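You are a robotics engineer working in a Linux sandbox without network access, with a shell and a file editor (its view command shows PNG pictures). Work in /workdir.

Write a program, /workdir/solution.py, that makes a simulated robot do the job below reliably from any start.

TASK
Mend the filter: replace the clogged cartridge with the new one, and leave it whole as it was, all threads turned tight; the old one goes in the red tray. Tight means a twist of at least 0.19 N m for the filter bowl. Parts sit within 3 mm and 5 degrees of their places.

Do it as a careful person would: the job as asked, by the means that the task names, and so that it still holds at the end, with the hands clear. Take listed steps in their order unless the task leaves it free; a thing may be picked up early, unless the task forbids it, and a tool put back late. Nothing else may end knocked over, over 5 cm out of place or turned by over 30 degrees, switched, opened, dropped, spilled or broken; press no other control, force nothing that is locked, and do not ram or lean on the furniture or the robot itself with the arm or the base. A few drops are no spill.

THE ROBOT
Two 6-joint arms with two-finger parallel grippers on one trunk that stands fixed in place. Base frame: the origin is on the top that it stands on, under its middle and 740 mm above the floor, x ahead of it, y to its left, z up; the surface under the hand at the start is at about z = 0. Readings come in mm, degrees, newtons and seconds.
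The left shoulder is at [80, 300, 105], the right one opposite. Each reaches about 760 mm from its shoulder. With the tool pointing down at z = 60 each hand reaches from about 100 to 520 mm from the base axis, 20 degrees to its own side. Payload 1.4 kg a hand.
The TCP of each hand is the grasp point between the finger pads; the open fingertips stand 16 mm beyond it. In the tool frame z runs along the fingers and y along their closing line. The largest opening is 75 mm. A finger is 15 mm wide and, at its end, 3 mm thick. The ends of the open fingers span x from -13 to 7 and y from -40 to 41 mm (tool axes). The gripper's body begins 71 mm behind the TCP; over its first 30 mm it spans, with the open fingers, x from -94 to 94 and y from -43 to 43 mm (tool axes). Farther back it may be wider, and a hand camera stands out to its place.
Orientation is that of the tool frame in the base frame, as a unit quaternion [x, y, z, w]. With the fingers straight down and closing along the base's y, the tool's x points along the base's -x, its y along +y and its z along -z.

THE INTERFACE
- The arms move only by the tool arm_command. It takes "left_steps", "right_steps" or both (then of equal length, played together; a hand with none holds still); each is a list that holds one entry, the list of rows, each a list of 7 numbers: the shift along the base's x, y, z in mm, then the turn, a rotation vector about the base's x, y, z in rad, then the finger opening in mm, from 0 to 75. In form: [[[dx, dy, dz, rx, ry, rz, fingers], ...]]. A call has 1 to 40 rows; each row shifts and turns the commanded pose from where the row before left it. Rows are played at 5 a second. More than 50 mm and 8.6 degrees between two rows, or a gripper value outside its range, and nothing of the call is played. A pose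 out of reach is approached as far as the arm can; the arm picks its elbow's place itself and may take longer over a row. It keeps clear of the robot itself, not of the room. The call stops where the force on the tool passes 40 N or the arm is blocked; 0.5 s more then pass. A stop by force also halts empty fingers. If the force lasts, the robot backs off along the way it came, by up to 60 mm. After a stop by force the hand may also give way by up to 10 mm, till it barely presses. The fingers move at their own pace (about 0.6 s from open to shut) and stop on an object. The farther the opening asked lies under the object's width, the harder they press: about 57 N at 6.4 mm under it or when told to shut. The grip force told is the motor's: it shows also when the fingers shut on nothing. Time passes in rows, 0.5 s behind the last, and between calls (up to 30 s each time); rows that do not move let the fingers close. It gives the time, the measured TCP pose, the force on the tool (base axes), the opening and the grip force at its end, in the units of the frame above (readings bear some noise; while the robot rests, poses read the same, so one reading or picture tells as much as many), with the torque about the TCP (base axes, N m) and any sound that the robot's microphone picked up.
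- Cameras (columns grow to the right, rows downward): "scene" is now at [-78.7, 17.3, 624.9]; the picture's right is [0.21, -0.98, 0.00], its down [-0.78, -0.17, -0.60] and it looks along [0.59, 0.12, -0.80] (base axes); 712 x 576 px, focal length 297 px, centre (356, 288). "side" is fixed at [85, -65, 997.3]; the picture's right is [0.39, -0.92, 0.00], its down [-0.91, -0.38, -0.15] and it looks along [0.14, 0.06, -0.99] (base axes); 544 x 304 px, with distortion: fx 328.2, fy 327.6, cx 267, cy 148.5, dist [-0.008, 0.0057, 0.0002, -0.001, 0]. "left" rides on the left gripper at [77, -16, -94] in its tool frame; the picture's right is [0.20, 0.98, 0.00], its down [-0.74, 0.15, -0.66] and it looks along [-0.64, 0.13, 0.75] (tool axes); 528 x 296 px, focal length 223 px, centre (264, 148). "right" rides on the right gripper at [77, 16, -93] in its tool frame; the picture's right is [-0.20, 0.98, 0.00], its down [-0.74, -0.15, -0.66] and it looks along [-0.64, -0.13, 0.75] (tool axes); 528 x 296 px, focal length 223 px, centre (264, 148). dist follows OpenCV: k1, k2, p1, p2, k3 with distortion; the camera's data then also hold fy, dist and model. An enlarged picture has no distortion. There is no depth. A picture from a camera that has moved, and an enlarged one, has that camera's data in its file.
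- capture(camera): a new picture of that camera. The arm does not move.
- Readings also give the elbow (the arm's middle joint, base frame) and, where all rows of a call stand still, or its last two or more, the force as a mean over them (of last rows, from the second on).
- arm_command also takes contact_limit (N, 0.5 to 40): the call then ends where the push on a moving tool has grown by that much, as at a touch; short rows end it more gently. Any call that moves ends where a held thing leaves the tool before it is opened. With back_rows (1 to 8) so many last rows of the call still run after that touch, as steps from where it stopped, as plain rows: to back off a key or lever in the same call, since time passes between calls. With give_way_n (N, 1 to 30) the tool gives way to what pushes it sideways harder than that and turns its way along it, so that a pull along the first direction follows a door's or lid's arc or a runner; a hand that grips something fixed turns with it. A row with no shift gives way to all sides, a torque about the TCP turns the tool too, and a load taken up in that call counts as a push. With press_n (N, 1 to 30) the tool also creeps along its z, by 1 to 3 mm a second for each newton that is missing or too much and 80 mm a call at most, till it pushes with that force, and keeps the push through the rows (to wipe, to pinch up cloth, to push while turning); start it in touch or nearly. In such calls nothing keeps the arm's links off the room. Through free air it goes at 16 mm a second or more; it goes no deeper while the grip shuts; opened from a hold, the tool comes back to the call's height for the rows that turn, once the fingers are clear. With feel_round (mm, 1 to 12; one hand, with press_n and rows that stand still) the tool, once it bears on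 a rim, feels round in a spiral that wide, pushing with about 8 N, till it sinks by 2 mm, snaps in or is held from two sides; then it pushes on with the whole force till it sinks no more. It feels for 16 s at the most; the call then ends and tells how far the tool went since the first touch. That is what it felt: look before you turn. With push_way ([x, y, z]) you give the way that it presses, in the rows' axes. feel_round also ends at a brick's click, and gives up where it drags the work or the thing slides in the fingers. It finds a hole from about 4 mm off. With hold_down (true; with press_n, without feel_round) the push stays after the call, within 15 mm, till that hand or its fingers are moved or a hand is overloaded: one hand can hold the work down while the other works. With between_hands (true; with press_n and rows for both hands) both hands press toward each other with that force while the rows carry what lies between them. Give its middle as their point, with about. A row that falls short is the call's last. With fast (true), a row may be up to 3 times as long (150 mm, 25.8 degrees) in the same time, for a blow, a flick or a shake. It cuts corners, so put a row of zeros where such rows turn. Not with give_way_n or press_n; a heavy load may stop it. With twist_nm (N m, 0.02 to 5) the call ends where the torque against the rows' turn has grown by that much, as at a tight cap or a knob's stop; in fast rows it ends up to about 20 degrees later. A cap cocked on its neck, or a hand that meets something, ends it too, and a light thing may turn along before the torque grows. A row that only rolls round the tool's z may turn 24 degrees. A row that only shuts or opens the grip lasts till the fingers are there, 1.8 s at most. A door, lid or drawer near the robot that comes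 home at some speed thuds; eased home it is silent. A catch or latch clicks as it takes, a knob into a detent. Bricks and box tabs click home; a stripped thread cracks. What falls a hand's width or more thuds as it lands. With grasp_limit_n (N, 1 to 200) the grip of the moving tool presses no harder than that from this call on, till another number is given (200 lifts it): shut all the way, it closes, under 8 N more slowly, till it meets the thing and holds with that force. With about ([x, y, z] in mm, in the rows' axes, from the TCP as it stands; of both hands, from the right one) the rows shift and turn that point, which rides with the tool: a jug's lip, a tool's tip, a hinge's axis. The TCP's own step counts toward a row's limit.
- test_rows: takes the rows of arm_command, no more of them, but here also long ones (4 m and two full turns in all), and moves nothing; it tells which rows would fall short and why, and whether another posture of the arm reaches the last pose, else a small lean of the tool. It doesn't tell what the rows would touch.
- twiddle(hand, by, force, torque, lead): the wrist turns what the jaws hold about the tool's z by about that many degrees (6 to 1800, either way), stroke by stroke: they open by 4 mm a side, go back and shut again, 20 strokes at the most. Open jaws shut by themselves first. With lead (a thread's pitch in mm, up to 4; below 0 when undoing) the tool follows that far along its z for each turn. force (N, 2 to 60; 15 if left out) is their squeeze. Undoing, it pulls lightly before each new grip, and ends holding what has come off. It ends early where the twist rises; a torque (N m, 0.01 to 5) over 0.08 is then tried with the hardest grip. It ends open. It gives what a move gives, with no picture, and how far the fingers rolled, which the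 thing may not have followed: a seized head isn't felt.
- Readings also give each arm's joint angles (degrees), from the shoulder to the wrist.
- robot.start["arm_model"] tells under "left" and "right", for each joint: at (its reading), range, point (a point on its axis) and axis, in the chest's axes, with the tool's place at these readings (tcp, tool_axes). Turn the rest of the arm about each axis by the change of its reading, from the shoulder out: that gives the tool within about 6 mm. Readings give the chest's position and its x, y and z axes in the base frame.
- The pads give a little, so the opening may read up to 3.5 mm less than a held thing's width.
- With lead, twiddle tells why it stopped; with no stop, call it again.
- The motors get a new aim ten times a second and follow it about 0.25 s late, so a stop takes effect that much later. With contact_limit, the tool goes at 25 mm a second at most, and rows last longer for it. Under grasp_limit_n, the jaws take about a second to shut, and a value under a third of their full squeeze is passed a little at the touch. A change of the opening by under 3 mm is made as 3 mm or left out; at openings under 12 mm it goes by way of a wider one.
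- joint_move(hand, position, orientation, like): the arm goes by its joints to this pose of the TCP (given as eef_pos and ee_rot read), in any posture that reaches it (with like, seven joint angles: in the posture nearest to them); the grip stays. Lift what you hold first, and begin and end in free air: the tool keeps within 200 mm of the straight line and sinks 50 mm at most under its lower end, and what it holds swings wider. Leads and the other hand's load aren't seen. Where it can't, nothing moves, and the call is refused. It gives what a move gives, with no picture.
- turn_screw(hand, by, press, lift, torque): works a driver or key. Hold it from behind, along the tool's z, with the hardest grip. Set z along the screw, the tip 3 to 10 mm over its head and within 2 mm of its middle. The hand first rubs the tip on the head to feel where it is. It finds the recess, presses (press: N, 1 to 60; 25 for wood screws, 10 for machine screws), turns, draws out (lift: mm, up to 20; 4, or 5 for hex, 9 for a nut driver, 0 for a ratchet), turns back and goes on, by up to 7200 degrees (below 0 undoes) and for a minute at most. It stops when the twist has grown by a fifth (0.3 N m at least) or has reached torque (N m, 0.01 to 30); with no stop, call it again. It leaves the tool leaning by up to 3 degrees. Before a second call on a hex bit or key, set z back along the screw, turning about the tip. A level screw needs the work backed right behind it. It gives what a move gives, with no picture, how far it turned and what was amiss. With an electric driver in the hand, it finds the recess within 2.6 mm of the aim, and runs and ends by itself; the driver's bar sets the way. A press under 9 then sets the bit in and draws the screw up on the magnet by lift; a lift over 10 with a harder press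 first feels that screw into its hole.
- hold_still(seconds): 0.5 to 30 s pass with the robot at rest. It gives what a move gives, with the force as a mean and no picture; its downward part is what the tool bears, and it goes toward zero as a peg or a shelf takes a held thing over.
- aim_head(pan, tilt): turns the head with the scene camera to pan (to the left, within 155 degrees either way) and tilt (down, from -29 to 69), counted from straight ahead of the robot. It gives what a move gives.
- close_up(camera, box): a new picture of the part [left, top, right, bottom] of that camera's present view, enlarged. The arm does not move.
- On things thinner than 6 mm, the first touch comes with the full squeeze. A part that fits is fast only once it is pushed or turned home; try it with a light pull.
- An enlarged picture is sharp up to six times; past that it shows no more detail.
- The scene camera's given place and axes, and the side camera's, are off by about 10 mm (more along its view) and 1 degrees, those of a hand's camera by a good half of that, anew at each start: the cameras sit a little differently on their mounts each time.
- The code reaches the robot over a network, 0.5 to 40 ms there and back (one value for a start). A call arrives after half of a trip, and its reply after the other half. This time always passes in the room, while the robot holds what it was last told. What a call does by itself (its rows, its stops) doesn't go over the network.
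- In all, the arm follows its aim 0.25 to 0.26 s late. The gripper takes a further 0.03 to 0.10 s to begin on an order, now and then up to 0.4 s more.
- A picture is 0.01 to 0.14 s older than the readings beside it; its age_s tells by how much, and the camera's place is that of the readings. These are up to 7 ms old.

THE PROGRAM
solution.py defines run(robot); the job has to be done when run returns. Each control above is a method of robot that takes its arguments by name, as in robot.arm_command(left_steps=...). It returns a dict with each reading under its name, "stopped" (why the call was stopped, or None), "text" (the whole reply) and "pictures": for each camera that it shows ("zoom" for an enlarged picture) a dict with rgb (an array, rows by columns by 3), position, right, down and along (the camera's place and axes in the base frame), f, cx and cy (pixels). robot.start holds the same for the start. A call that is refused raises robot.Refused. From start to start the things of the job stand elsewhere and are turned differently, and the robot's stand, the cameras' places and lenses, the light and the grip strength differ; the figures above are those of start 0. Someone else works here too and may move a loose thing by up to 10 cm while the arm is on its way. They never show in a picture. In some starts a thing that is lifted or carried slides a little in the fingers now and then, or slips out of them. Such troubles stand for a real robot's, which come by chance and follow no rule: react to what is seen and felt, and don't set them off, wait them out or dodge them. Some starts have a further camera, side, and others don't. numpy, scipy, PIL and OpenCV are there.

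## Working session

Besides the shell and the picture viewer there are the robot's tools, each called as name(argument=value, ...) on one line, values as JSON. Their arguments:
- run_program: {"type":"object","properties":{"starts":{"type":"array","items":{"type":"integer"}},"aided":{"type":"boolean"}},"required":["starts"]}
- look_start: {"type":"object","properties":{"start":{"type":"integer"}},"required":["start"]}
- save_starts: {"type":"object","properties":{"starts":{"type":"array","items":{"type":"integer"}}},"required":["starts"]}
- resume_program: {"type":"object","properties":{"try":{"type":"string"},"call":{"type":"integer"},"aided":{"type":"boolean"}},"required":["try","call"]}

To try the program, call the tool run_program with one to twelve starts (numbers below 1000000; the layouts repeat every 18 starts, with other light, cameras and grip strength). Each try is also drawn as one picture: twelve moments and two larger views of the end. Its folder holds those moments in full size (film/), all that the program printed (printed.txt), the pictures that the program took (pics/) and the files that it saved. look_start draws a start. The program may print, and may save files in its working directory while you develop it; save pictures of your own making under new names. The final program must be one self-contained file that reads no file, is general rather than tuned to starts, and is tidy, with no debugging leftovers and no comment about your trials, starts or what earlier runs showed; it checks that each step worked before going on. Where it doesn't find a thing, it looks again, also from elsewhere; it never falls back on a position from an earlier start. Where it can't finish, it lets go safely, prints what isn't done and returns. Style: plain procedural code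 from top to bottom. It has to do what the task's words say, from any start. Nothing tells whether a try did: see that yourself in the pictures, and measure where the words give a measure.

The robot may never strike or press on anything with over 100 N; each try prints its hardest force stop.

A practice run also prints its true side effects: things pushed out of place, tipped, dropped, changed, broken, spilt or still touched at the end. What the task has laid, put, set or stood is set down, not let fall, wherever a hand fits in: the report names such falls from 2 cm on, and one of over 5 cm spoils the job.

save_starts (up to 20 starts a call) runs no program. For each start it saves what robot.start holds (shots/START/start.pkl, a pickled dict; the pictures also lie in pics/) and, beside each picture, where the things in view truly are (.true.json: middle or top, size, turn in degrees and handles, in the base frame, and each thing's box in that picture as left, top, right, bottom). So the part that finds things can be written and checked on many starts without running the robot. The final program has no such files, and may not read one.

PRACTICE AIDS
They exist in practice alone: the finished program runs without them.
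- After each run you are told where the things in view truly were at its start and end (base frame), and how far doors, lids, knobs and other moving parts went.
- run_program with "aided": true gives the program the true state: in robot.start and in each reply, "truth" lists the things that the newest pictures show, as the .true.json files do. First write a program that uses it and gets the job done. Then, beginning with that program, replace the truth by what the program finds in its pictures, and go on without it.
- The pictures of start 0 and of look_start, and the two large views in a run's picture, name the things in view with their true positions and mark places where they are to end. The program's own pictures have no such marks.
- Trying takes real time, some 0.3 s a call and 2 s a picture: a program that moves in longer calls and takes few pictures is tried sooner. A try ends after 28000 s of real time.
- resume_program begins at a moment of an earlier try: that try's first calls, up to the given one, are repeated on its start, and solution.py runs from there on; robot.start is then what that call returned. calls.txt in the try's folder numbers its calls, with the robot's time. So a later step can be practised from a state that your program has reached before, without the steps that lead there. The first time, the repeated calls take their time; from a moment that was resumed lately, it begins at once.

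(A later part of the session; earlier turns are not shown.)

```bash
cd /workdir && wc -l src/* && cat src/1_geometry.py src/2_shapes.py src/3_fit.py
```

```text
  231 src/1_geometry.py
   66 src/2_shapes.py
  165 src/3_fit.py
  189 src/4_motion.py
  185 src/5_find.py
  517 src/6_job.py
 1353 total
"""Replace the cartridge of the filter.

All lengths are mm and all angles degrees. A pose is a 4 x 4 matrix. The origin of a round part is
the middle of its foot, with z along its axis. One Kalman filter holds the errors of the arms, the
cameras and the things; it is fed by fitting the outlines of known shapes to the pictures.
"""
import itertools

import cv2
import numpy as np
from scipy.spatial.transform import Rotation

HANDS = ("left", "right")
PARTS = ("bowl", "cap", "old", "new")
THINGS = ("scene", "left camera", "right camera", "board", "head", "tray") + PARTS
SLOT = {name: np.arange(6) + 6 * i for i, name in enumerate(THINGS)}
SLOT.update({hand: np.arange(15) + 15 * i + 6 * len(THINGS) for i, hand in enumerate(HANDS)})

NAMES = {"bowl": "bowl", "cap": "cap", "old": "old cartridge", "new": "new cartridge", "tray": "tray"}
SIZE = {"bowl": (28, 81), "cap": (20, 16), "old": (16, 70), "new": (16, 70)}  # radius, height
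SEAT = {"bowl": 57, "cap": 118, "old": 56, "new": 56}  # the height of a part's foot in the filter
THREAD_START = 66  # that of the bowl where it lies loose on its thread
BOARD_TOP, TRAY_FLOOR = 12, 4
PINCH = 9  # how far beyond the TCP the fingers take a part's axis
PEGS = ((-47, -170), (81, -255))
UP = np.array([0.0, 0.0, 1.0])

JOINTS = [0, 1, 3, 4, 5, 6]  # the readings list one more, which is fixed
MIDDLE = np.array([0, 10, 85, 70, 90, 0])
STIFFNESS = np.radians([80, 80, 80, 10, 10, 10])  # N m a degree

S = {}  # the robot, its last reply and all that is known so far


class Trouble(Exception):
    """A step did not work."""


# ---------------------------------------------------------------- poses

def turn(axis, degrees):
    x, y, z = axis
    k = np.array([[0, -z, y], [z, 0, -x], [-y, x, 0.0]]) / np.sqrt(x * x + y * y + z * z)
    a = np.radians(degrees)
    return np.eye(3) + np.sin(a) * k + (1 - np.cos(a)) * k @ k


def turn_by(vector):
    size = np.linalg.norm(vector)
    return turn(vector, size) if size > 1e-9 else np.eye(3)


def turn_between(new, old):
    return np.degrees(Rotation.from_matrix(new[:3, :3] @ old[:3, :3].T).as_rotvec())


def aligning(way, goal):
    """The least turn that takes one direction to another."""
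    axis = np.cross(way, goal)
    return turn(axis + 1e-12, np.degrees(np.arctan2(np.linalg.norm(axis), way @ goal)))


def frame(origin=(0, 0, 0), axes=np.eye(3)):
    pose = np.eye(4)
    pose[:3, :3], pose[:3, 3] = axes, origin
    return pose


def inverse(pose):
    return frame(-pose[:3, :3].T @ pose[:3, 3], pose[:3, :3].T)


def carry(pose, points):
    return np.asarray(points, float) @ pose[:3, :3].T + pose[:3, 3]


def above(pose, height):
    return frame((0, 0, height)) @ pose


def tool_axes(heading, lean=0.0):
    """The fingers point down and, by the lean, toward the heading; they close across it."""
    return turn(UP, heading) @ turn((0, 1, 0), -lean) @ np.diag([-1.0, 1.0, -1.0])


def flipped(part):
    return frame((0, 0, SIZE[part][1]), turn((1, 0, 0), 180))


def camera_pose(picture):
    axes = np.column_stack([picture[k] for k in ("right", "down", "along")])
    return frame(picture["position"], Rotation.from_matrix(axes).as_matrix())


def read_pose(hand):
    reply = S["reply"]
    return frame(reply[hand + "_eef_pos"], Rotation.from_quat(reply[hand + "_ee_rot"]).as_matrix())


# ---------------------------------------------------------------- the arms' joints

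def forward(hand, joints):
    """The tool's pose, and a point on each joint's axis and its direction."""
    arm = S[hand]
    pose, points, axes = np.eye(4), [], []
    for point, axis, angle in zip(arm["points"], arm["axes"], joints - arm["at"]):
        points.append(carry(pose, point))
        axes.append(pose[:3, :3] @ axis)
        rotation = turn(axis, angle)
        pose = pose @ frame(point - rotation @ point, rotation)
    return pose @ arm["tool"], np.array(points), np.array(axes)


def solve(hand, pose, joints):
    for _ in range(30):
        now, points, axes = forward(hand, joints)
        miss = np.r_[pose[:3, 3] - now[:3, 3], 200 * np.radians(turn_between(pose, now))]
        if np.abs(miss).max() < 0.01:
            return joints
        slope = np.vstack([np.cross(axes, now[:3, 3] - points).T, 200 * axes.T])
        step = np.degrees(np.linalg.solve(slope.T @ slope + 4 * np.eye(6), slope.T @ miss))
        joints = joints + step / max(1, np.abs(step).max() / 25)
    return np.full(6, np.nan)


def bearing(hand, point):
    way = np.asarray(point)[:2] - S[hand]["points"][0, :2]
    return np.degrees(np.arctan2(way[1], way[0]))


def joints_for(hand, pose, near=None):
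    """What the motors read when the tool truly is at this pose."""
    shift, offset, gain = np.split(S["x"][SLOT[hand]], [3, 9])
    if near is None:
        near = MIDDLE + np.eye(6)[0] * bearing(hand, pose[:3, 3]) * S[hand]["axes"][0, 2]
    return MIDDLE + (solve(hand, frame(-shift) @ pose, near) - offset - MIDDLE) / (1 + gain / 60)


def margin(hand, joints):
    """How far the joints stay from their limits."""
    low, high = S[hand]["range"].T
    return np.nan_to_num(np.min(np.minimum(joints - low, high - joints)), nan=-99)


def true_pose(hand, joints, x=None):
    shift, offset, gain = np.split((S["x"] if x is None else x)[SLOT[hand]], [3, 9])
    return frame(shift) @ forward(hand, joints + offset + gain * (joints - MIDDLE) / 60)[0]


# ---------------------------------------------------------------- where things are

def place(name, x=None, known=None):
    """The pose of a hand or thing in the base frame."""
    x = S["x"] if x is None else x
    known = {} if known is None else known
    if name is None:
        return np.eye(4)
    if name in HANDS and name not in known:
        known[name] = true_pose(name, S[name]["joints"], x)
    if name not in known:
        pose, error = S[name]["pose"], x[SLOT[name]]
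        local = frame(pose[:3, 3] + error[:3], turn_by(error[3:]) @ pose[:3, :3])
        known[name] = place(S[name]["holder"], x, known) @ local
    return known[name]


def holders(name):
    """The thing, what it rides on, and so on down to a hand or the bench."""
    if name is None:
        return []
    return [name] + ([] if name in HANDS else holders(S[name]["holder"]))


def riders(name):
    """The thing and what is fixed to it."""
    if name == "board":
        return ["head", "board"]
    return [name] + [part for part in PARTS if part in S and S[part]["holder"] == name]


def other(hand):
    return HANDS[1 - HANDS.index(hand)]


def doubt(name, spread, pivot=None):
    """Widen an estimate. A thing turns about its origin or about a pivot in its holder's frame."""
    root = np.diag(np.asarray(spread, float))
    if pivot is not None:
        root[:3, 3:] = np.cross(np.radians(root[3:, 3:]), S[name]["pose"][:3, 3] - pivot).T
    S["P"][np.ix_(SLOT[name], SLOT[name])] += root @ root.T


def assume(name, pose, holder, spread, pivot=None):
    """Start the estimate of a thing anew, at this pose in its holder's frame."""
    S[name] = dict(pose=pose, holder=holder)
    S["x"][SLOT[name]] = S["P"][SLOT[name]] = S["P"][:, SLOT[name]] = 0
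    doubt(name, spread, pivot)


def hand_over(name, holder, spread):
    assume(name, inverse(place(holder)) @ place(name), holder, spread)


def take_reply(reply):
    S["reply"] = reply
    for hand in HANDS:
        rough = np.array(reply[hand + "_joint angles"])[JOINTS]
        fine = solve(hand, read_pose(hand), rough)
        S[hand]["joints"] = rough if np.isnan(fine).any() else fine


def begin(robot):
    start, size = robot.start, 6 * len(THINGS) + 30
    S.clear()
    S.update(robot=robot, reply=start, first=start["pictures"], trunk=start["chest position"][:2], x=np.zeros(size), P=np.zeros((size, size)))
    chest = frame(start["chest position"], np.array(start["chest axes"]).T)
    for hand in HANDS:
        model = start["arm_model"][hand]
        axes = np.array(model["axis"])[JOINTS] @ chest[:3, :3].T
        tool = frame(model["tcp"], Rotation.from_matrix(np.array(model["tool_axes"]).T).as_matrix())
        S[hand] = dict(at=np.array(model["at"])[JOINTS], range=np.array(model["range"])[JOINTS],
                       points=carry(chest, np.array(model["point"])[JOINTS]), tool=chest @ tool,
                       axes=axes / np.linalg.norm(axes, axis=1, keepdims=True),
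                       aim=read_pose(hand), lead=np.zeros(6), opening=75)
        doubt(hand, [5, 5, 4, 1.5, 1.2, 1.2, 2.5, 2.5, 2.5, 1.2, 1.5, 1, 0.8, 0.6, 0.4])
        mount = inverse(read_pose(hand)) @ camera_pose(start["pictures"][hand])
        assume(hand + " camera", mount, hand, [6, 5, 6, 0.5, 0.5, 0.5])
    assume("scene", camera_pose(start["pictures"]["scene"]), None, [8, 8, 12, 1, 1, 1])
    take_reply(start)
    for hand in HANDS:
        S[hand]["goal"] = S[hand]["seen at"] = S[hand]["joints"]


# ---------------------------------------------------------------- shapes

def lathe(*profile):
    angles = np.linspace(0, 2 * np.pi, 40, endpoint=False)
    return np.array([(radius * np.cos(a), radius * np.sin(a), z) for radius, z in profile for a in angles])


def box(xs, ys, zs):
    return np.array(list(itertools.product(xs, ys, zs)), float)


def solid(points, cue=None, layer=0, front=None):
    """A convex piece. The cue is what sets it off in a picture; a higher layer hides a lower one.
    A piece with a front is seen from that side alone."""
    return dict(points=np.asarray(points, float), cue=cue, layer=layer, front=front)


def cartridge(cue):
    pieces = [solid(lathe((15.6, 4), (15.6, 66)), cue, 5)]
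    for end, way in ((0, -1), (70, 1)):
        pieces += [solid(lathe((16, end), (16, end - 4 * way)), cue, 5),
                   solid(lathe((16, end)), "any", 5.2, way * UP), solid(lathe((5.6, end)), "any", 5.4, way * UP)]
    return pieces


def build_shapes():
    board = [solid(np.vstack([box((-130, 130), range(-300, 301, 50), (0, BOARD_TOP)),
                              box(range(-130, 131, 52), (-300, 300), (0, BOARD_TOP))]), "warm")]
    head = [solid(np.vstack([box((-50, 50), (-80, 80), (12, 20)), box((-49, 49), (-79, 79), (21,))]), "cool", 1),
            solid(lathe((34, 21), (34, 53), (33.2, 54.8), (31.3, 55.6)), "cool", 2),
            solid(lathe((26.2, 55.6)), "warm", 3), solid(lathe((23, 57), (23, 72)), None, 4)]
    for side in (-1, 1):
        for profile, cue, layer in ((((12.6, 25), (12.6, 47)), "cool", 2), (((14, 47), (14, 57)), None, 3),
                                    (((9.5, 57), (9.5, 66.5)), "warm", 2)):
            head.append(solid(lathe(*profile)[:, [0, 2, 1]] * (1, side, 1) + (0, 0, 37), cue, layer))
        for block in (box((50, 61), (56, 75), (12, 24)), box((26, 44), (80, 91), (12, 24))):
            head += [solid(block * (end, side, 1), None, 2) for end in (-1, 1)]
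    tray = [solid(np.vstack([lathe((7, 0), (9, 30)) + corner for corner in box((-55, 55), (-55, 55), (0,))]), "red", 2)]
    rib = box((25.5, 28), (-1.05, 1.05), (17.7, 74.9))
    bowl = [solid(lathe((26.6, 0), (26.6, 78), (23.6, 81)), "cool", 5)]
    bowl += [solid(rib @ turn(UP, a).T, "bright", 7, turn(UP, a)[:, 0]) for a in range(0, 360, 45)]
    cap = [solid(lathe((20, 0), (20, 15), (19, 16)), "orange", 6)]
    return dict(board=board, head=head, tray=tray, bowl=bowl, cap=cap, old=cartridge("brown"), new=cartridge("white"))


SHAPES = build_shapes()


def solids(name):
    if name not in HANDS:
        return SHAPES[name]
    tip = [(6.1, 0, 16), (-4.5, 0, 16), (6.1, 2.5, 16), (-4.5, 2.5, 16)]
    middle = [(6.4, 0.9, -10.8), (6.4, 7.2, -10.8), (-16.7, 0, 2.3)]
    base = [(6.3, 2.9, -43), (6.3, 20.8, -43), (-57.8, 2.8, -43)]
    root = base + [(7, 25, -55), (7, 22, -75), (-70, 22, -75), (-70, 3, -75), (20, 3, -75)]
    pieces = [solid(box((-70, 18), (-60, 60), (-85, -71)), None, 9)]
    for side in (-1, 1):
        for points, cue, layer in ((tip + middle, "dark", 8), (middle + base, "dark", 8), (root, None, 9)):
            pieces.append(solid((np.array(points) + (0, width(name) / 2, 0)) * (1, side, 1), cue, layer))
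    return pieces


def width(hand):
    return S["reply"][hand + "_grip_width"]


# ---------------------------------------------------------------- fitting outlines to pictures

def project(picture, points):
    return points[..., :2] / np.maximum(points[..., 2:], 1) * picture["f"] + (picture["cx"] - 0.5, picture["cy"] - 0.5)


def cue_image(picture, cue, blur):
    store = picture.setdefault("cues", {})
    if (cue, blur) not in store:
        red, green, blue = cv2.split(cv2.GaussianBlur(picture["rgb"].astype(np.float32), (0, 0), blur))
        total = red + green + blue + 30
        warmth, redness, light = (red - blue) / total, (red - green) / total, np.log(total)
        store[cue, blur] = {"warm": warmth, "cool": -warmth, "red": redness,
                            "blue": (blue - np.maximum(red, green)) / total,
                            "orange": np.minimum(redness, 1.5 * (green - blue) / total) + 0.3 * warmth,
                            "brown": np.minimum(warmth, 0.15) - np.maximum(redness - 0.22, 0) - 0.1 * light,
                            "bright": 0.15 * light - 0.3 * np.maximum(warmth, 0),
                            "any": 0.15 * light - 0.3 * warmth,
                            "dark": -0.15 * light - 0.5 * np.abs(warmth),
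                            "white": 0.12 * light - np.abs(warmth)}[cue]
    return store[cue, blur]


def sample(image, pixels):
    flat = pixels.astype(np.float32).reshape(len(pixels), -1, 2)
    values = cv2.remap(image, flat, None, cv2.INTER_LINEAR, borderMode=cv2.BORDER_REPLICATE)
    return values.reshape(pixels.shape[:-1] + image.shape[2:])


def in_view(picture, names, x=None):
    """The poses of these things in the frame of the picture's camera."""
    known = {}
    view = inverse(place(picture["camera"], x, known))
    return np.array([view @ place(name, x, known) for name in names])


def outline(picture, names, gap, x=None):
    """Points along the unhidden outlines of these things, or None if there are hardly any."""
    shown = list(names) + [name for name in tuple(SHAPES) + HANDS if name in S and name not in names]
    size = np.array(picture["rgb"].shape[1::-1])
    hulls = []
    for owner, (name, pose) in enumerate(zip(shown, in_view(picture, shown, x))):
        for piece in solids(name):
            points = carry(pose, piece["points"])
            points = points[points[:, 2] > 15]
            if len(points) >= 3 and (piece["front"] is None or pose[:3, :3] @ piece["front"] @ points[0] < 0):
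                points = points[cv2.convexHull(project(picture, points).astype(np.float32), returnPoints=False)[:, 0]]
                pixels = project(picture, points)
                sides = np.roll(pixels, -1, axis=0) - pixels
                lengths = np.linalg.norm(sides, axis=1) + 1e-9
                hulls.append((owner, piece, points, pixels, lengths, sides[:, ::-1] * (1, -1) / lengths[:, None]))
    found = []
    for owner, piece, points, _, lengths, normals in hulls:
        if owner >= len(names) or piece["cue"] is None:
            continue
        ends = np.cumsum(lengths)
        along = np.arange(2.0, min(ends[-1], 1e5), 4.0)
        k = np.searchsorted(ends, along)
        a, b, share = points[k], points[(k + 1) % len(points)], 1 - (ends[k] - along) / lengths[k]
        spots = a + (b - a) * (share * a[:, 2] / (share * a[:, 2] + (1 - share) * b[:, 2]))[:, None]
        pixels = project(picture, spots)
        keep = np.flatnonzero(((pixels > 3) & (pixels < size - 4)).all(axis=1))
        for its_owner, cover, its_points, corners, _, its_normals in hulls:
            if cover is not piece and cover["layer"] >= piece["layer"] and len(keep):
                outside = (pixels[keep] @ its_normals.T - (corners * its_normals).sum(axis=1)).max(axis=1)
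                behind = its_owner != owner and spots[keep, 2] < its_points[:, 2].min() - 8
                keep = keep[behind | (outside > (-0.3 if (its_owner, cover["layer"]) == (owner, piece["layer"]) else gap))]
        found += [(owner, piece["cue"], spots[i], pixels[i], normals[k[i]]) for i in keep]
    if len(found) >= 12:
        return dict(zip(("owner", "cue", "spot", "pixel", "normal"), map(np.array, zip(*found))))
    return None


def edge_offsets(picture, line, reach):
    """How far outside each outline point the picture's edge lies, and how clear it is."""
    steps = np.arange(-reach - 1.5, reach + 1.6, 0.5)
    pixel, normal = line["pixel"], line["normal"]
    grid = (pixel[:, None, None] + steps[:, None, None] * normal[:, None, None]
            + np.array([[-1.3], [0], [1.3]]) * (normal[:, ::-1] * (1, -1))[:, None, None])
    profile = np.zeros((len(pixel), len(steps)))
    for cue in set(line["cue"]):
        mine = line["cue"] == cue
        profile[mine] = sample(cue_image(picture, cue, 0.7), grid[mine]).mean(axis=2)
    drop, steps = profile[:, :-4] - profile[:, 4:], steps[2:-2]
    drop = np.where(line["cue"][:, None] == "any", np.abs(drop), drop)
    peaks = (drop[:, 1:-1] >= drop[:, :-2]) & (drop[:, 1:-1] >= drop[:, 2:])
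    merit = peaks * np.minimum(drop[:, 1:-1], 0.1 + 0.2 * drop[:, 1:-1]) * np.exp(-0.5 * (steps[1:-1] / reach) ** 2)
    best = merit.argmax(axis=1) + 1
    before, top, after = (drop[np.arange(len(pixel)), best + k] for k in (-1, 0, 1))
    fine = np.clip(0.25 * (after - before) / np.maximum(2 * top - before - after, 1e-6), -0.25, 0.25)
    return steps[best] + fine, np.clip((top - 0.01) / 0.03, 0, 1) * (merit.max(axis=1) > 0)


def best_shift(picture, line, reach):
    """The shift in pixels that lays the whole outline best on the picture, and its score."""
    steps = np.linspace(-reach, reach, int(min(reach, 30)) + 1)
    shifts = np.stack(np.meshgrid(steps, steps), axis=-1).reshape(-1, 2)
    score = np.zeros(len(shifts))
    for cue in set(line["cue"]):
        mine = line["cue"] == cue
        image, normal = cue_image(picture, cue, 2.0), 4 * line["normal"][mine][:, None]
        grid = line["pixel"][mine][:, None] + shifts
        drop = np.clip(sample(image, grid - normal) - sample(image, grid + normal), -0.12, 0.12)
        score += (np.abs(drop) if cue == "any" else drop).sum(axis=0)
    best = np.argmax(score * (1 - 0.1 * (shifts ** 2).sum(axis=1) / reach ** 2))
    return shifts[best], score[best] / len(line["cue"])


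def observe(picture, names, hunt=0, enough=0.5):
    """Fit these things' outlines to the picture. Gives the share of them that lies on an edge;
    if that is enough, the estimate takes the picture in."""
    prior, spread, x = S["x"], S["P"], S["x"].copy()
    free = np.unique(np.concatenate([SLOT[k] for name in (picture["camera"], *names) for k in holders(name)]))
    poses = in_view(picture, names)
    moves = np.array([(in_view(picture, names, x + 0.01 * unit) - poses) / 0.01 for unit in np.eye(len(x))[free]])
    moves = (moves @ np.linalg.inv(poses))[:, :, :3]
    for reach in ((0, 12) if hunt else ()) + (8, 6, 4, 3, 2, 2):
        line = outline(picture, names, 2 + 0.5 * (reach or 8), x)
        if line is None:
            return 0.0
        spot, normal = line["spot"], line["normal"]
        if reach:
            offset, trust = edge_offsets(picture, line, reach)
        else:
            offset, trust = normal @ best_shift(picture, line, hunt)[0], np.full(len(spot), 10 / len(spot))
        across = np.column_stack([normal, -(normal * spot[:, :2]).sum(axis=1) / spot[:, 2]]) * picture["f"] / spot[:, 2:]
        slope = np.zeros((len(spot), len(x)))
        slope[:, free] = np.einsum("ni,fnij,nj->nf", across, moves[:, line["owner"]], np.c_[spot, np.ones(len(spot))])
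        step = np.zeros(len(x))
        for _ in range(5):
            weight = 0.3 * trust / (1 + ((offset - slope @ step) / (0.3 * (reach or 999))) ** 2)
            after = np.linalg.solve(np.eye(len(x)) + spread @ slope.T @ (weight[:, None] * slope), spread)
            step = prior + after @ slope.T @ (weight * (offset + slope @ (x - prior))) - x
        x += step
    share = np.mean((trust > 0.3) & (np.abs(offset - slope @ step) < 1.3))
    if share >= enough:
        S["x"], S["P"] = x, (after + after.T) / 2
    return share


def take_picture(camera, points=None):
    """A picture; given points in the base frame, an enlarged one that just holds them."""
    for hand in HANDS:
        moved = np.abs(S[hand]["joints"] - S[hand]["seen at"])
        doubt(hand, np.r_[0.1, 0.1, 0.1, 0.02 + np.sqrt(0.001 * moved), np.zeros(6)])
        S[hand]["seen at"] = S[hand]["joints"]
    whole, name = S["first"][camera], camera if camera == "scene" else camera + " camera"
    if points is None:
        return dict(S["robot"].capture(camera=camera)["pictures"][camera], camera=name)
    pixels = project(whole, carry(inverse(place(name)), points))
    size = np.array(whole["rgb"].shape[1::-1])
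    span = size * np.clip((np.ptp(pixels, axis=0) / size).max(), 1 / 6, 1)
    corner = np.clip((pixels.min(axis=0) + pixels.max(axis=0) - span) / 2, 0, size - span)
    part = [int(v) for v in (*corner, *(corner + span))]
    return dict(S["robot"].close_up(camera=camera, box=part)["pictures"]["zoom"], camera=name)


def on_plane(picture, pixels, height):
    """Where the rays through these pixels meet a level plane."""
    camera = place(picture["camera"])
    flat = (np.atleast_2d(pixels) - (picture["cx"] - 0.5, picture["cy"] - 0.5)) / picture["f"]
    rays = np.c_[flat, np.ones(len(flat))] @ camera[:3, :3].T
    return camera[:3, 3] + rays * (height - camera[2, 3]) / np.minimum(rays[:, 2:], -1e-3)
```

```bash
cd /workdir && cat src/4_motion.py src/5_find.py
```

```text
# ---------------------------------------------------------------- keeping clear

def held_by(hand):
    return [part for part in PARTS if part in S and hand in holders(part)]


def holding(hand):
    return S[hand]["opening"] == 0 and width(hand) > 22


def rims(parts):
    """Points round the ends of these parts."""
    return np.vstack([carry(place(part), lathe((SIZE[part][0], 0), SIZE[part])[::2]) for part in parts])


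def skin(hand, opening, load=True):
    """Points on the gripper, its camera and what it holds, in the tool frame."""
    finger = np.array([(6, 3, 16), (-5, 3, 16), (6, 7, -11), (-17, 2, 2), (-37, 3, -20), (6, 14, -27),
                       (6, 21, -43), (-25, 12, -43), (-58, 3, -43), (6, 25, -60), (-70, 22, -70)]) + (0, opening / 2, 0)
    points = [finger, finger * (1, -1, 1), box((-94, -60, -25, 20), range(-60, 61, 30), (-71,)),
              box((65, 90), (-28, 0, 28), (-82, -106))]
    if load and held_by(hand):
        points.append(carry(inverse(place(hand)), rims(held_by(hand))))
    return np.vstack(points)


def posts(without=()):
    """All that stands on the bench, as upright posts: x, y, radius and top."""
    rows = [(*S["trunk"], 60, 700)]
    fixed = dict(head=[(0, 0, 36, 72), (0, 50, 20, 52), (0, -50, 20, 52), (0, 40, 68, 25), (0, -40, 68, 25)],
                 tray=[(x, y, 42, 42) for x in (-32, 32) for y in (-32, 32)],
                 board=[(x, y, 6, 24) for x, y in PEGS] + [(60, y, 130, 120) for y in (-460, 460)])
    for name, members in fixed.items():
        if name in S and name not in without:
            rows += [(*carry(place(name), (x, y, 0))[:2], radius, top) for x, y, radius, top in members]
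    for part in PARTS:
        if part in S and part not in without and holders(part)[-1] not in HANDS:
            radius, height = SIZE[part]
            top = rims([part])[:, 2].max()
            rows += [(*carry(place(part), (0, 0, share * height))[:2], radius, top) for share in (0.1, 0.5, 0.9)]
    return np.array(rows)


def room(points, things):
    """The least distance from these points to those posts."""
    beside = np.linalg.norm(points[:, None, :2] - things[:, :2], axis=2) - things[:, 2]
    return np.maximum(beside, points[:, None, 2] - things[:, 3]).min()


def in_tray(points):
    return "tray" in S and (np.abs(carry(inverse(place("tray")), points)[..., :2]) < 60).all(axis=-1)


def ground(points):
    """The height of the bench, the board or the tray's floor under these points."""
    height = BOARD_TOP * (np.abs(carry(inverse(place("board")), points)[..., :2]) < (130, 300)).all(axis=-1)
    return height + TRAY_FLOOR * in_tray(points)


def possible(hand, pose, rise, without, opening):
    """Whether the gripper fits in at this pose and the arm can rise straight from it."""
    local = skin(hand, opening, load=False)
    points = carry(pose, local)
    return ((points[:, 2] - ground(points) > 0.08 * np.hypot(local[:, 0], local[:, 2])).all()
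            and room(points, posts(without)) > 8
            and all(margin(hand, joints_for(hand, above(pose, height))) > 2.5 for height in (rise, 0)))


# ---------------------------------------------------------------- moving

def row_between(old, new, opening):
    return [float(v) for v in (*(new[:3, 3] - old[:3, 3]), *np.radians(turn_between(new, old)), opening)]


def drive(paths, pace=1.0, **options):
    """Play each hand's list of joint angles. Gives the reason if the call was stopped."""
    tracks = {}
    for hand, path in paths.items():
        corners = [solve(hand, S[hand]["aim"], S[hand]["joints"]), *path]
        tracks[hand] = np.vstack([np.linspace(*pair, 6, endpoint=False) for pair in zip(corners, path)] + [path[-1]])
    if min(margin(hand, track) for hand, track in tracks.items()) < -90:
        raise Trouble("a pose is out of reach")
    need = 1e-6
    for hand, track in tracks.items():
        poses = [forward(hand, joints)[0] for joints in track]
        rows = np.array([row_between(*pair, 0) for pair in zip(poses, poses[1:])])
        need = np.maximum(need, np.max([np.linalg.norm(rows[:, :3], axis=1) / 30, np.linalg.norm(rows[:, 3:6], axis=1) / 0.11,
                                        np.abs(np.diff(track, axis=0)).max(axis=1) / 7], axis=0))
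    clock = np.r_[0, np.cumsum(need)] / pace
    count = int(clock[-1]) + 1
    marks = np.interp(np.arange(1, count + 1) / count * clock[-1], clock, range(len(clock)))
    for chunk in np.array_split(marks, count // 40 + 1):
        steps, aims = {}, {}
        for hand, track in tracks.items():
            low, high = S[hand]["range"].T
            joints = np.column_stack([np.interp(chunk, range(len(track)), column) for column in track.T])
            poses = [S[hand]["aim"]] + [forward(hand, np.clip(j, low + 0.3, high - 0.3))[0] for j in joints]
            steps[hand + "_steps"] = [[row_between(*pair, S[hand]["opening"]) for pair in zip(poses, poses[1:])]]
            aims[hand] = poses[-1]
        take_reply(S["robot"].arm_command(**steps, **options))
        stopped = S["reply"]["stopped"] or ("out of reach" if "out of reach" in S["reply"]["text"] else None)
        for hand in tracks:
            S[hand]["aim"] = read_pose(hand) if stopped else aims[hand]
        if stopped:
            for hand in tracks:
                S[hand].update(goal=S[hand]["joints"], lead=np.zeros(6))
            return stopped
    return None


def must(stopped):
    if stopped:
        raise Trouble(stopped)


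def straight(hand, pose, count):
    """Joint angles along the straight way from the hand's last goal to this pose."""
    joints = S[hand]["goal"]
    old, path = true_pose(hand, joints), []
    for share in np.arange(1, count + 1) / count:
        between = frame(old[:3, 3] + share * (pose[:3, 3] - old[:3, 3]),
                        turn_by(share * turn_between(pose, old)) @ old[:3, :3])
        joints = joints_for(hand, between, joints)
        path.append(joints)
    if margin(hand, np.array(path)) < -1:
        raise Trouble("a pose is out of reach")


def yielding(hand, force):
    """How far the command must lie beyond the goal for the soft joints to press with this force."""
    pose, points, axes = forward(hand, S[hand]["goal"])
    return np.cross(axes, pose[:3, 3] - points) @ np.asarray(force, float) / 1000 / STIFFNESS


def glide(hand, pose, pace=0.5):
    path = straight(hand, pose, 4)
    S[hand]["goal"] = path[-1]
    must(drive({hand: path + S[hand]["lead"]}, pace))


def press(hand, force):
    must(drive({hand: [S[hand]["goal"] + S[hand]["lead"] + yielding(hand, force)]}, 0.2))


def reach(hand, pose, within=1.2):
    """Glide through free air, then make up for what the joints lag."""
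    glide(hand, pose)
    arm = S[hand]
    for _ in range(4):
        now = place(hand)
        if np.linalg.norm(pose[:3, 3] - now[:3, 3]) < within and np.linalg.norm(turn_between(pose, now)) < 0.7 * within:
            break
        arm["lead"] = np.clip(arm["lead"] + 0.8 * (arm["goal"] - arm["joints"]), -2, 2)
        must(drive({hand: [arm["goal"] + arm["lead"]]}))


def travel(hand, pose):
    """Go up as far as the things on the way ask, across and down to this pose."""
    goal = joints_for(hand, pose)
    if margin(hand, goal) < 0:
        raise Trouble("a pose is out of reach")
    points, things = skin(hand, width(hand)), posts()
    ends = np.array([S[hand]["joints"], goal])
    for height in range(35, 200, 15):
        for end in ends:
            while carry(true_pose(hand, end), points)[:, 2].min() < height and margin(hand, end) > -1:
                end[1] -= 0.5
        swept = np.vstack([carry(true_pose(hand, joints), points) for joints in np.linspace(*ends, 25)])
        if room(swept, things) > 16 and swept[:, 2].min() > 28:
            break
    S[hand].update(goal=goal, lead=np.zeros(6))
    must(drive({hand: [*ends, goal]}))


def set_fingers(hand, opening, force=200):
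    S[hand]["opening"] = opening
    rows = [[0.0] * 6 + [float(opening)]] * 2
    take_reply(S["robot"].arm_command(**{hand + "_steps": [rows]}, grasp_limit_n=force))


def rest(hand):
    """Take the hand out of the way of the other one and of the head camera."""
    side = np.sign(S[hand]["points"][0, 1])
    point = S[hand]["points"][0] * (1, 1, 0) + turn(UP, 15 * side) @ (230, 0, 240)
    if np.linalg.norm(place(hand)[:3, 3] - point) > 30:
        travel(hand, frame(point, tool_axes(15 * side, 25)))


# ---------------------------------------------------------------- finding the filter and the tray

def blobs(picture, cue, level):
    _, _, stats, centres = cv2.connectedComponentsWithStats((cue_image(picture, cue, 1.0) > level).astype(np.uint8))
    return [centres[i] for i in np.argsort(-stats[:, 4]) if i and stats[i, 4] > 20]


def around(name, border):
    """Points that enclose a thing, for an enlarged picture."""
    points = carry(place(name), np.vstack([piece["points"] for piece in solids(name)]))
    return np.vstack([points + step for step in box(*[(-border, border)] * 3)])


def fit(picture, name, groups, holder, spread, pivot=None, hunt=24, enough=0.45):
    """Fit a thing to the picture, starting from the best of each group of poses in its holder's frame,
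    and keep the best fit. If the thing isn't there, all stays as it was."""
    before, results = dict(S), []
    for poses in groups:
        S.update(x=before["x"].copy(), P=before["P"].copy())
        scores = []
        for pose in poses:
            assume(name, pose, holder, spread, pivot)
            line = outline(picture, riders(name), 4)
            scores.append(-1 if line is None else best_shift(picture, line, hunt)[1])
        assume(name, poses[int(np.argmax(scores))], holder, spread, pivot)
        results.append((observe(picture, riders(name), hunt, enough), dict(S)))
    share, best = max(results, key=lambda result: result[0])
    S.clear()
    S.update(best if share >= enough else before)
    return share >= enough


def find_filter(camera):
    picture = take_picture(camera)
    for pixel in blobs(picture, "blue", 0.12):
        point = on_plane(picture, pixel, 40)[0] * (1, 1, 0)
        if 120 < point[0] < 480 and abs(point[1]) < 300:
            poses = [frame(point, turn(UP, angle)) @ frame((44.5, 0, 0)) for angle in range(0, 360, 5)]
            assume("board", poses[0], None, np.zeros(6))
            assume("head", frame((-44.5, 0, 0)), "board", [0.6, 0.6, 0.01, 0.01, 0.01, 0.4])
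            if fit(picture, "board", [poses], None, [10, 10, 0.01, 0.05, 0.05, 4], point, 8, 0.3):
                observe(take_picture(camera, around("board", 10)), riders("board"), enough=0.4)
                return True
    return False


def find_tray(camera):
    picture = take_picture(camera)
    for pixel in blobs(picture, "red", 0.25):
        point = on_plane(picture, pixel, 30)[0]
        if 50 < point[0] < 550 and abs(point[1]) < 500:
            point[2] = min(ground(point), BOARD_TOP)
            poses = [inverse(place("board")) @ frame(point, turn(UP, angle)) for angle in range(0, 90, 10)]
            if fit(picture, "tray", [poses], "board", [10, 10, 0.01, 0.05, 0.05, 8], hunt=8):
                return True
    return False


def look(hand):
    """Set the arm's errors right by a picture of the filter and its board."""
    doubt("board", [0.2, 0.2, 0, 0, 0, 0.03])
    picture = take_picture(hand)
    unsure = np.sqrt(np.diag(S["P"])[SLOT[hand]][3:9].max())
    return observe(picture, ["head", "board"], hunt=36 if unsure > 1 else 10) >= 0.5


def look_from(hand, swing, back, height, lean):
    centre = place("head")[:3, 3]
    heading = bearing(hand, centre) + swing
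    rest(other(hand))
    for more in range(0, 24, 3):
        pose = frame(centre + turn(UP, heading) @ (-back, 0, height), tool_axes(heading, lean + more))
        if margin(hand, joints_for(hand, pose)) > 2:
            travel(hand, pose)
            return look(hand)
    return False


def calibrate(hand):
    if observe(take_picture(hand), [hand], hunt=14) < 0.5:
        raise Trouble("the fingers were not seen")
    views = (0, 130, 170, 28), (45, 70, 190, 12), (-45, 70, 190, 12), (0, 70, 180, 10)
    if sum(look_from(hand, *view) for view in views) < 2:
        raise Trouble("the filter was not seen from the hand")


# ---------------------------------------------------------------- finding the parts

def spins(part, pose):
    """The bowl's ribs may stand at any angle."""
    return [pose @ frame(axes=turn(UP, angle)) for angle in (range(0, 45, 4) if part == "bowl" else (0,))]


def masked_cue(picture, part):
    """The part's cue, blanked where the filter and the other parts are."""
    names = [name for name in ("head",) + PARTS if name in S and name not in riders(part)]
    mask = np.zeros(picture["rgb"].shape[:2], np.uint8)
    for name, pose in zip(names, in_view(picture, names)):
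        for piece in solids(name):
            cv2.fillConvexPoly(mask, cv2.convexHull(project(picture, carry(pose, piece["points"])).astype(np.int32)), 1)
    return np.where(mask, np.float32("nan"), cue_image(picture, SHAPES[part][0]["cue"], 1.2))


def stand_out(picture, image, part, middles, axis):
    """How well the outline of a part with this axis would suit the image at each of these places."""
    view = inverse(place(picture["camera"]))
    middles, axis = carry(view, middles), view[:3, :3] @ axis
    across = np.cross(axis, middles)
    across /= np.linalg.norm(across, axis=1, keepdims=True)
    basis = np.stack([across, np.cross(across, axis), -np.sign(middles @ axis)[:, None] * axis], axis=1)
    half = [(np.cos(a), np.sin(a), 1) for a in np.linspace(0, np.pi, 7)] + [(1, 0, z) for z in np.linspace(-0.7, 0.7, 5)]
    rim, size = np.vstack([half, np.negative(half)]), np.array(SIZE[part])[[0, 0, 1]] * (1, 1, 0.5)
    inside, outside = (sample(image, project(picture, middles[:, None] + rim * (size + border) @ basis)) for border in (-3.5, 3.5))
    edges = np.nan_to_num((inside - outside) / (np.abs(inside - outside) + 0.04), nan=0.2)
    return (edges.mean(axis=1) + np.minimum(*np.split(edges, 2, axis=1)).mean(axis=1)) / 2


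def likely_poses(picture, part):
    """For the best few places, the part's best standing and lying pose there, in the board's frame."""
    spots = carry(place("board"), box(range(-270, 131, 5), range(-360, 361, 5), (0,)))
    spots = spots[spots[:, 0] > 60]
    spots[:, 2] = ground(spots)
    ways = [np.eye(3)] + [turn(UP, angle) @ turn((0, 1, 0), 90) for angle in range(0, 180, 15)]
    radius, height = SIZE[part]
    lifts, image = [height / 2] + [radius] * 12, masked_cue(picture, part)
    scores = np.array([stand_out(picture, image, part, spots + lift * UP, way[:, 2]) for way, lift in zip(ways, lifts)])
    for _ in range(4):
        near = np.linalg.norm(spots - spots[scores.max(axis=0).argmax()], axis=1) < 45
        best = scores[:, near].max(axis=1)
        if best.max() < 0.2:
            return
        yield [inverse(place("board")) @ frame(spots[near][scores[k, near].argmax()] + lifts[k] * UP, ways[k]) @ frame(-height / 2 * UP)
               for k in (0, 1 + best[1:].argmax())]
        scores[:, near] = -1


def look_at(camera, part, poses=None, enough=0.45):
    """Whether a loose part is about where it is thought to be, or at one of these poses on the board."""
    poses = poses or [inverse(place("board")) @ place(part)]
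    points = np.vstack([carry(place("board") @ pose, lathe((SIZE[part][0] + 20, -20), np.add(SIZE[part], 20))) for pose in poses])
    middle = carry(poses[0], SIZE[part][1] / 2 * UP)
    groups = [spins(part, pose) for pose in poses]
    return fit(take_picture(camera, points), part, groups, "board", [6, 6, 0.5, 0.7, 0.7, 6], middle, 36, enough)


def look_on_head(camera, part):
    """Whether a part stands on the filter's head, in its place or up to a centimetre over it."""
    groups = [spins(part, frame((SEAT[part] + rise) * UP)) for rise in (0, 4.5, 9)]
    points = carry(place("head") @ groups[0][0], lathe((SIZE[part][0] + 12, -10), np.add(SIZE[part], 20)))
    return fit(take_picture(camera, points), part, groups, "head", [0.5, 0.5, 3, 0.7, 0.7, 4], hunt=8, enough=0.4)


def look_in_hand(hand, part):
    """Find how the part sits in the fingers now: it may have slid or swung."""
    if not holding(hand):
        raise Trouble("the %s slipped out of the fingers" % NAMES[part])
    grip, pivot, down = inverse(place(hand)) @ place(part), PINCH * UP, -place(hand)[2, :3] * (1, 0, 1)
    moved = [frame(pivot + slide * down, turn((0, 1, 0), swing)) @ frame(-pivot) @ grip
             for slide in (0, -4, 4, 8, 13) for swing in (0, -4, 4, -9, 9, -15, 15)]
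    return fit(take_picture(hand, around(part, 12)), part, [[grip], moved], hand, [2, 0.7, 2.5, 1, 3, 2], pivot, 12, 0.4)


def find_part(camera, part):
    picture = take_picture(camera, around("board", 70) if camera == "scene" else None)
    for poses in likely_poses(picture, part):
        if part == "bowl" or len(riders(part)) > 1:
            poses += [pose @ flipped(part) for pose in poses]
        if look_at(camera, part, poses, 0.5):
            return True
    return False


def search(name):
    """Look for the tray or a part with the head camera, and then from each hand."""
    for camera in ("scene",) + HANDS:
        if camera == "scene":
            rest("left")
            rest("right")
        else:
            look_from(camera, 0, 200, 260, 10)
        if find_tray(camera) if name == "tray" else find_part(camera, name):
            return
    raise Trouble("the %s was not found" % NAMES[name])
```

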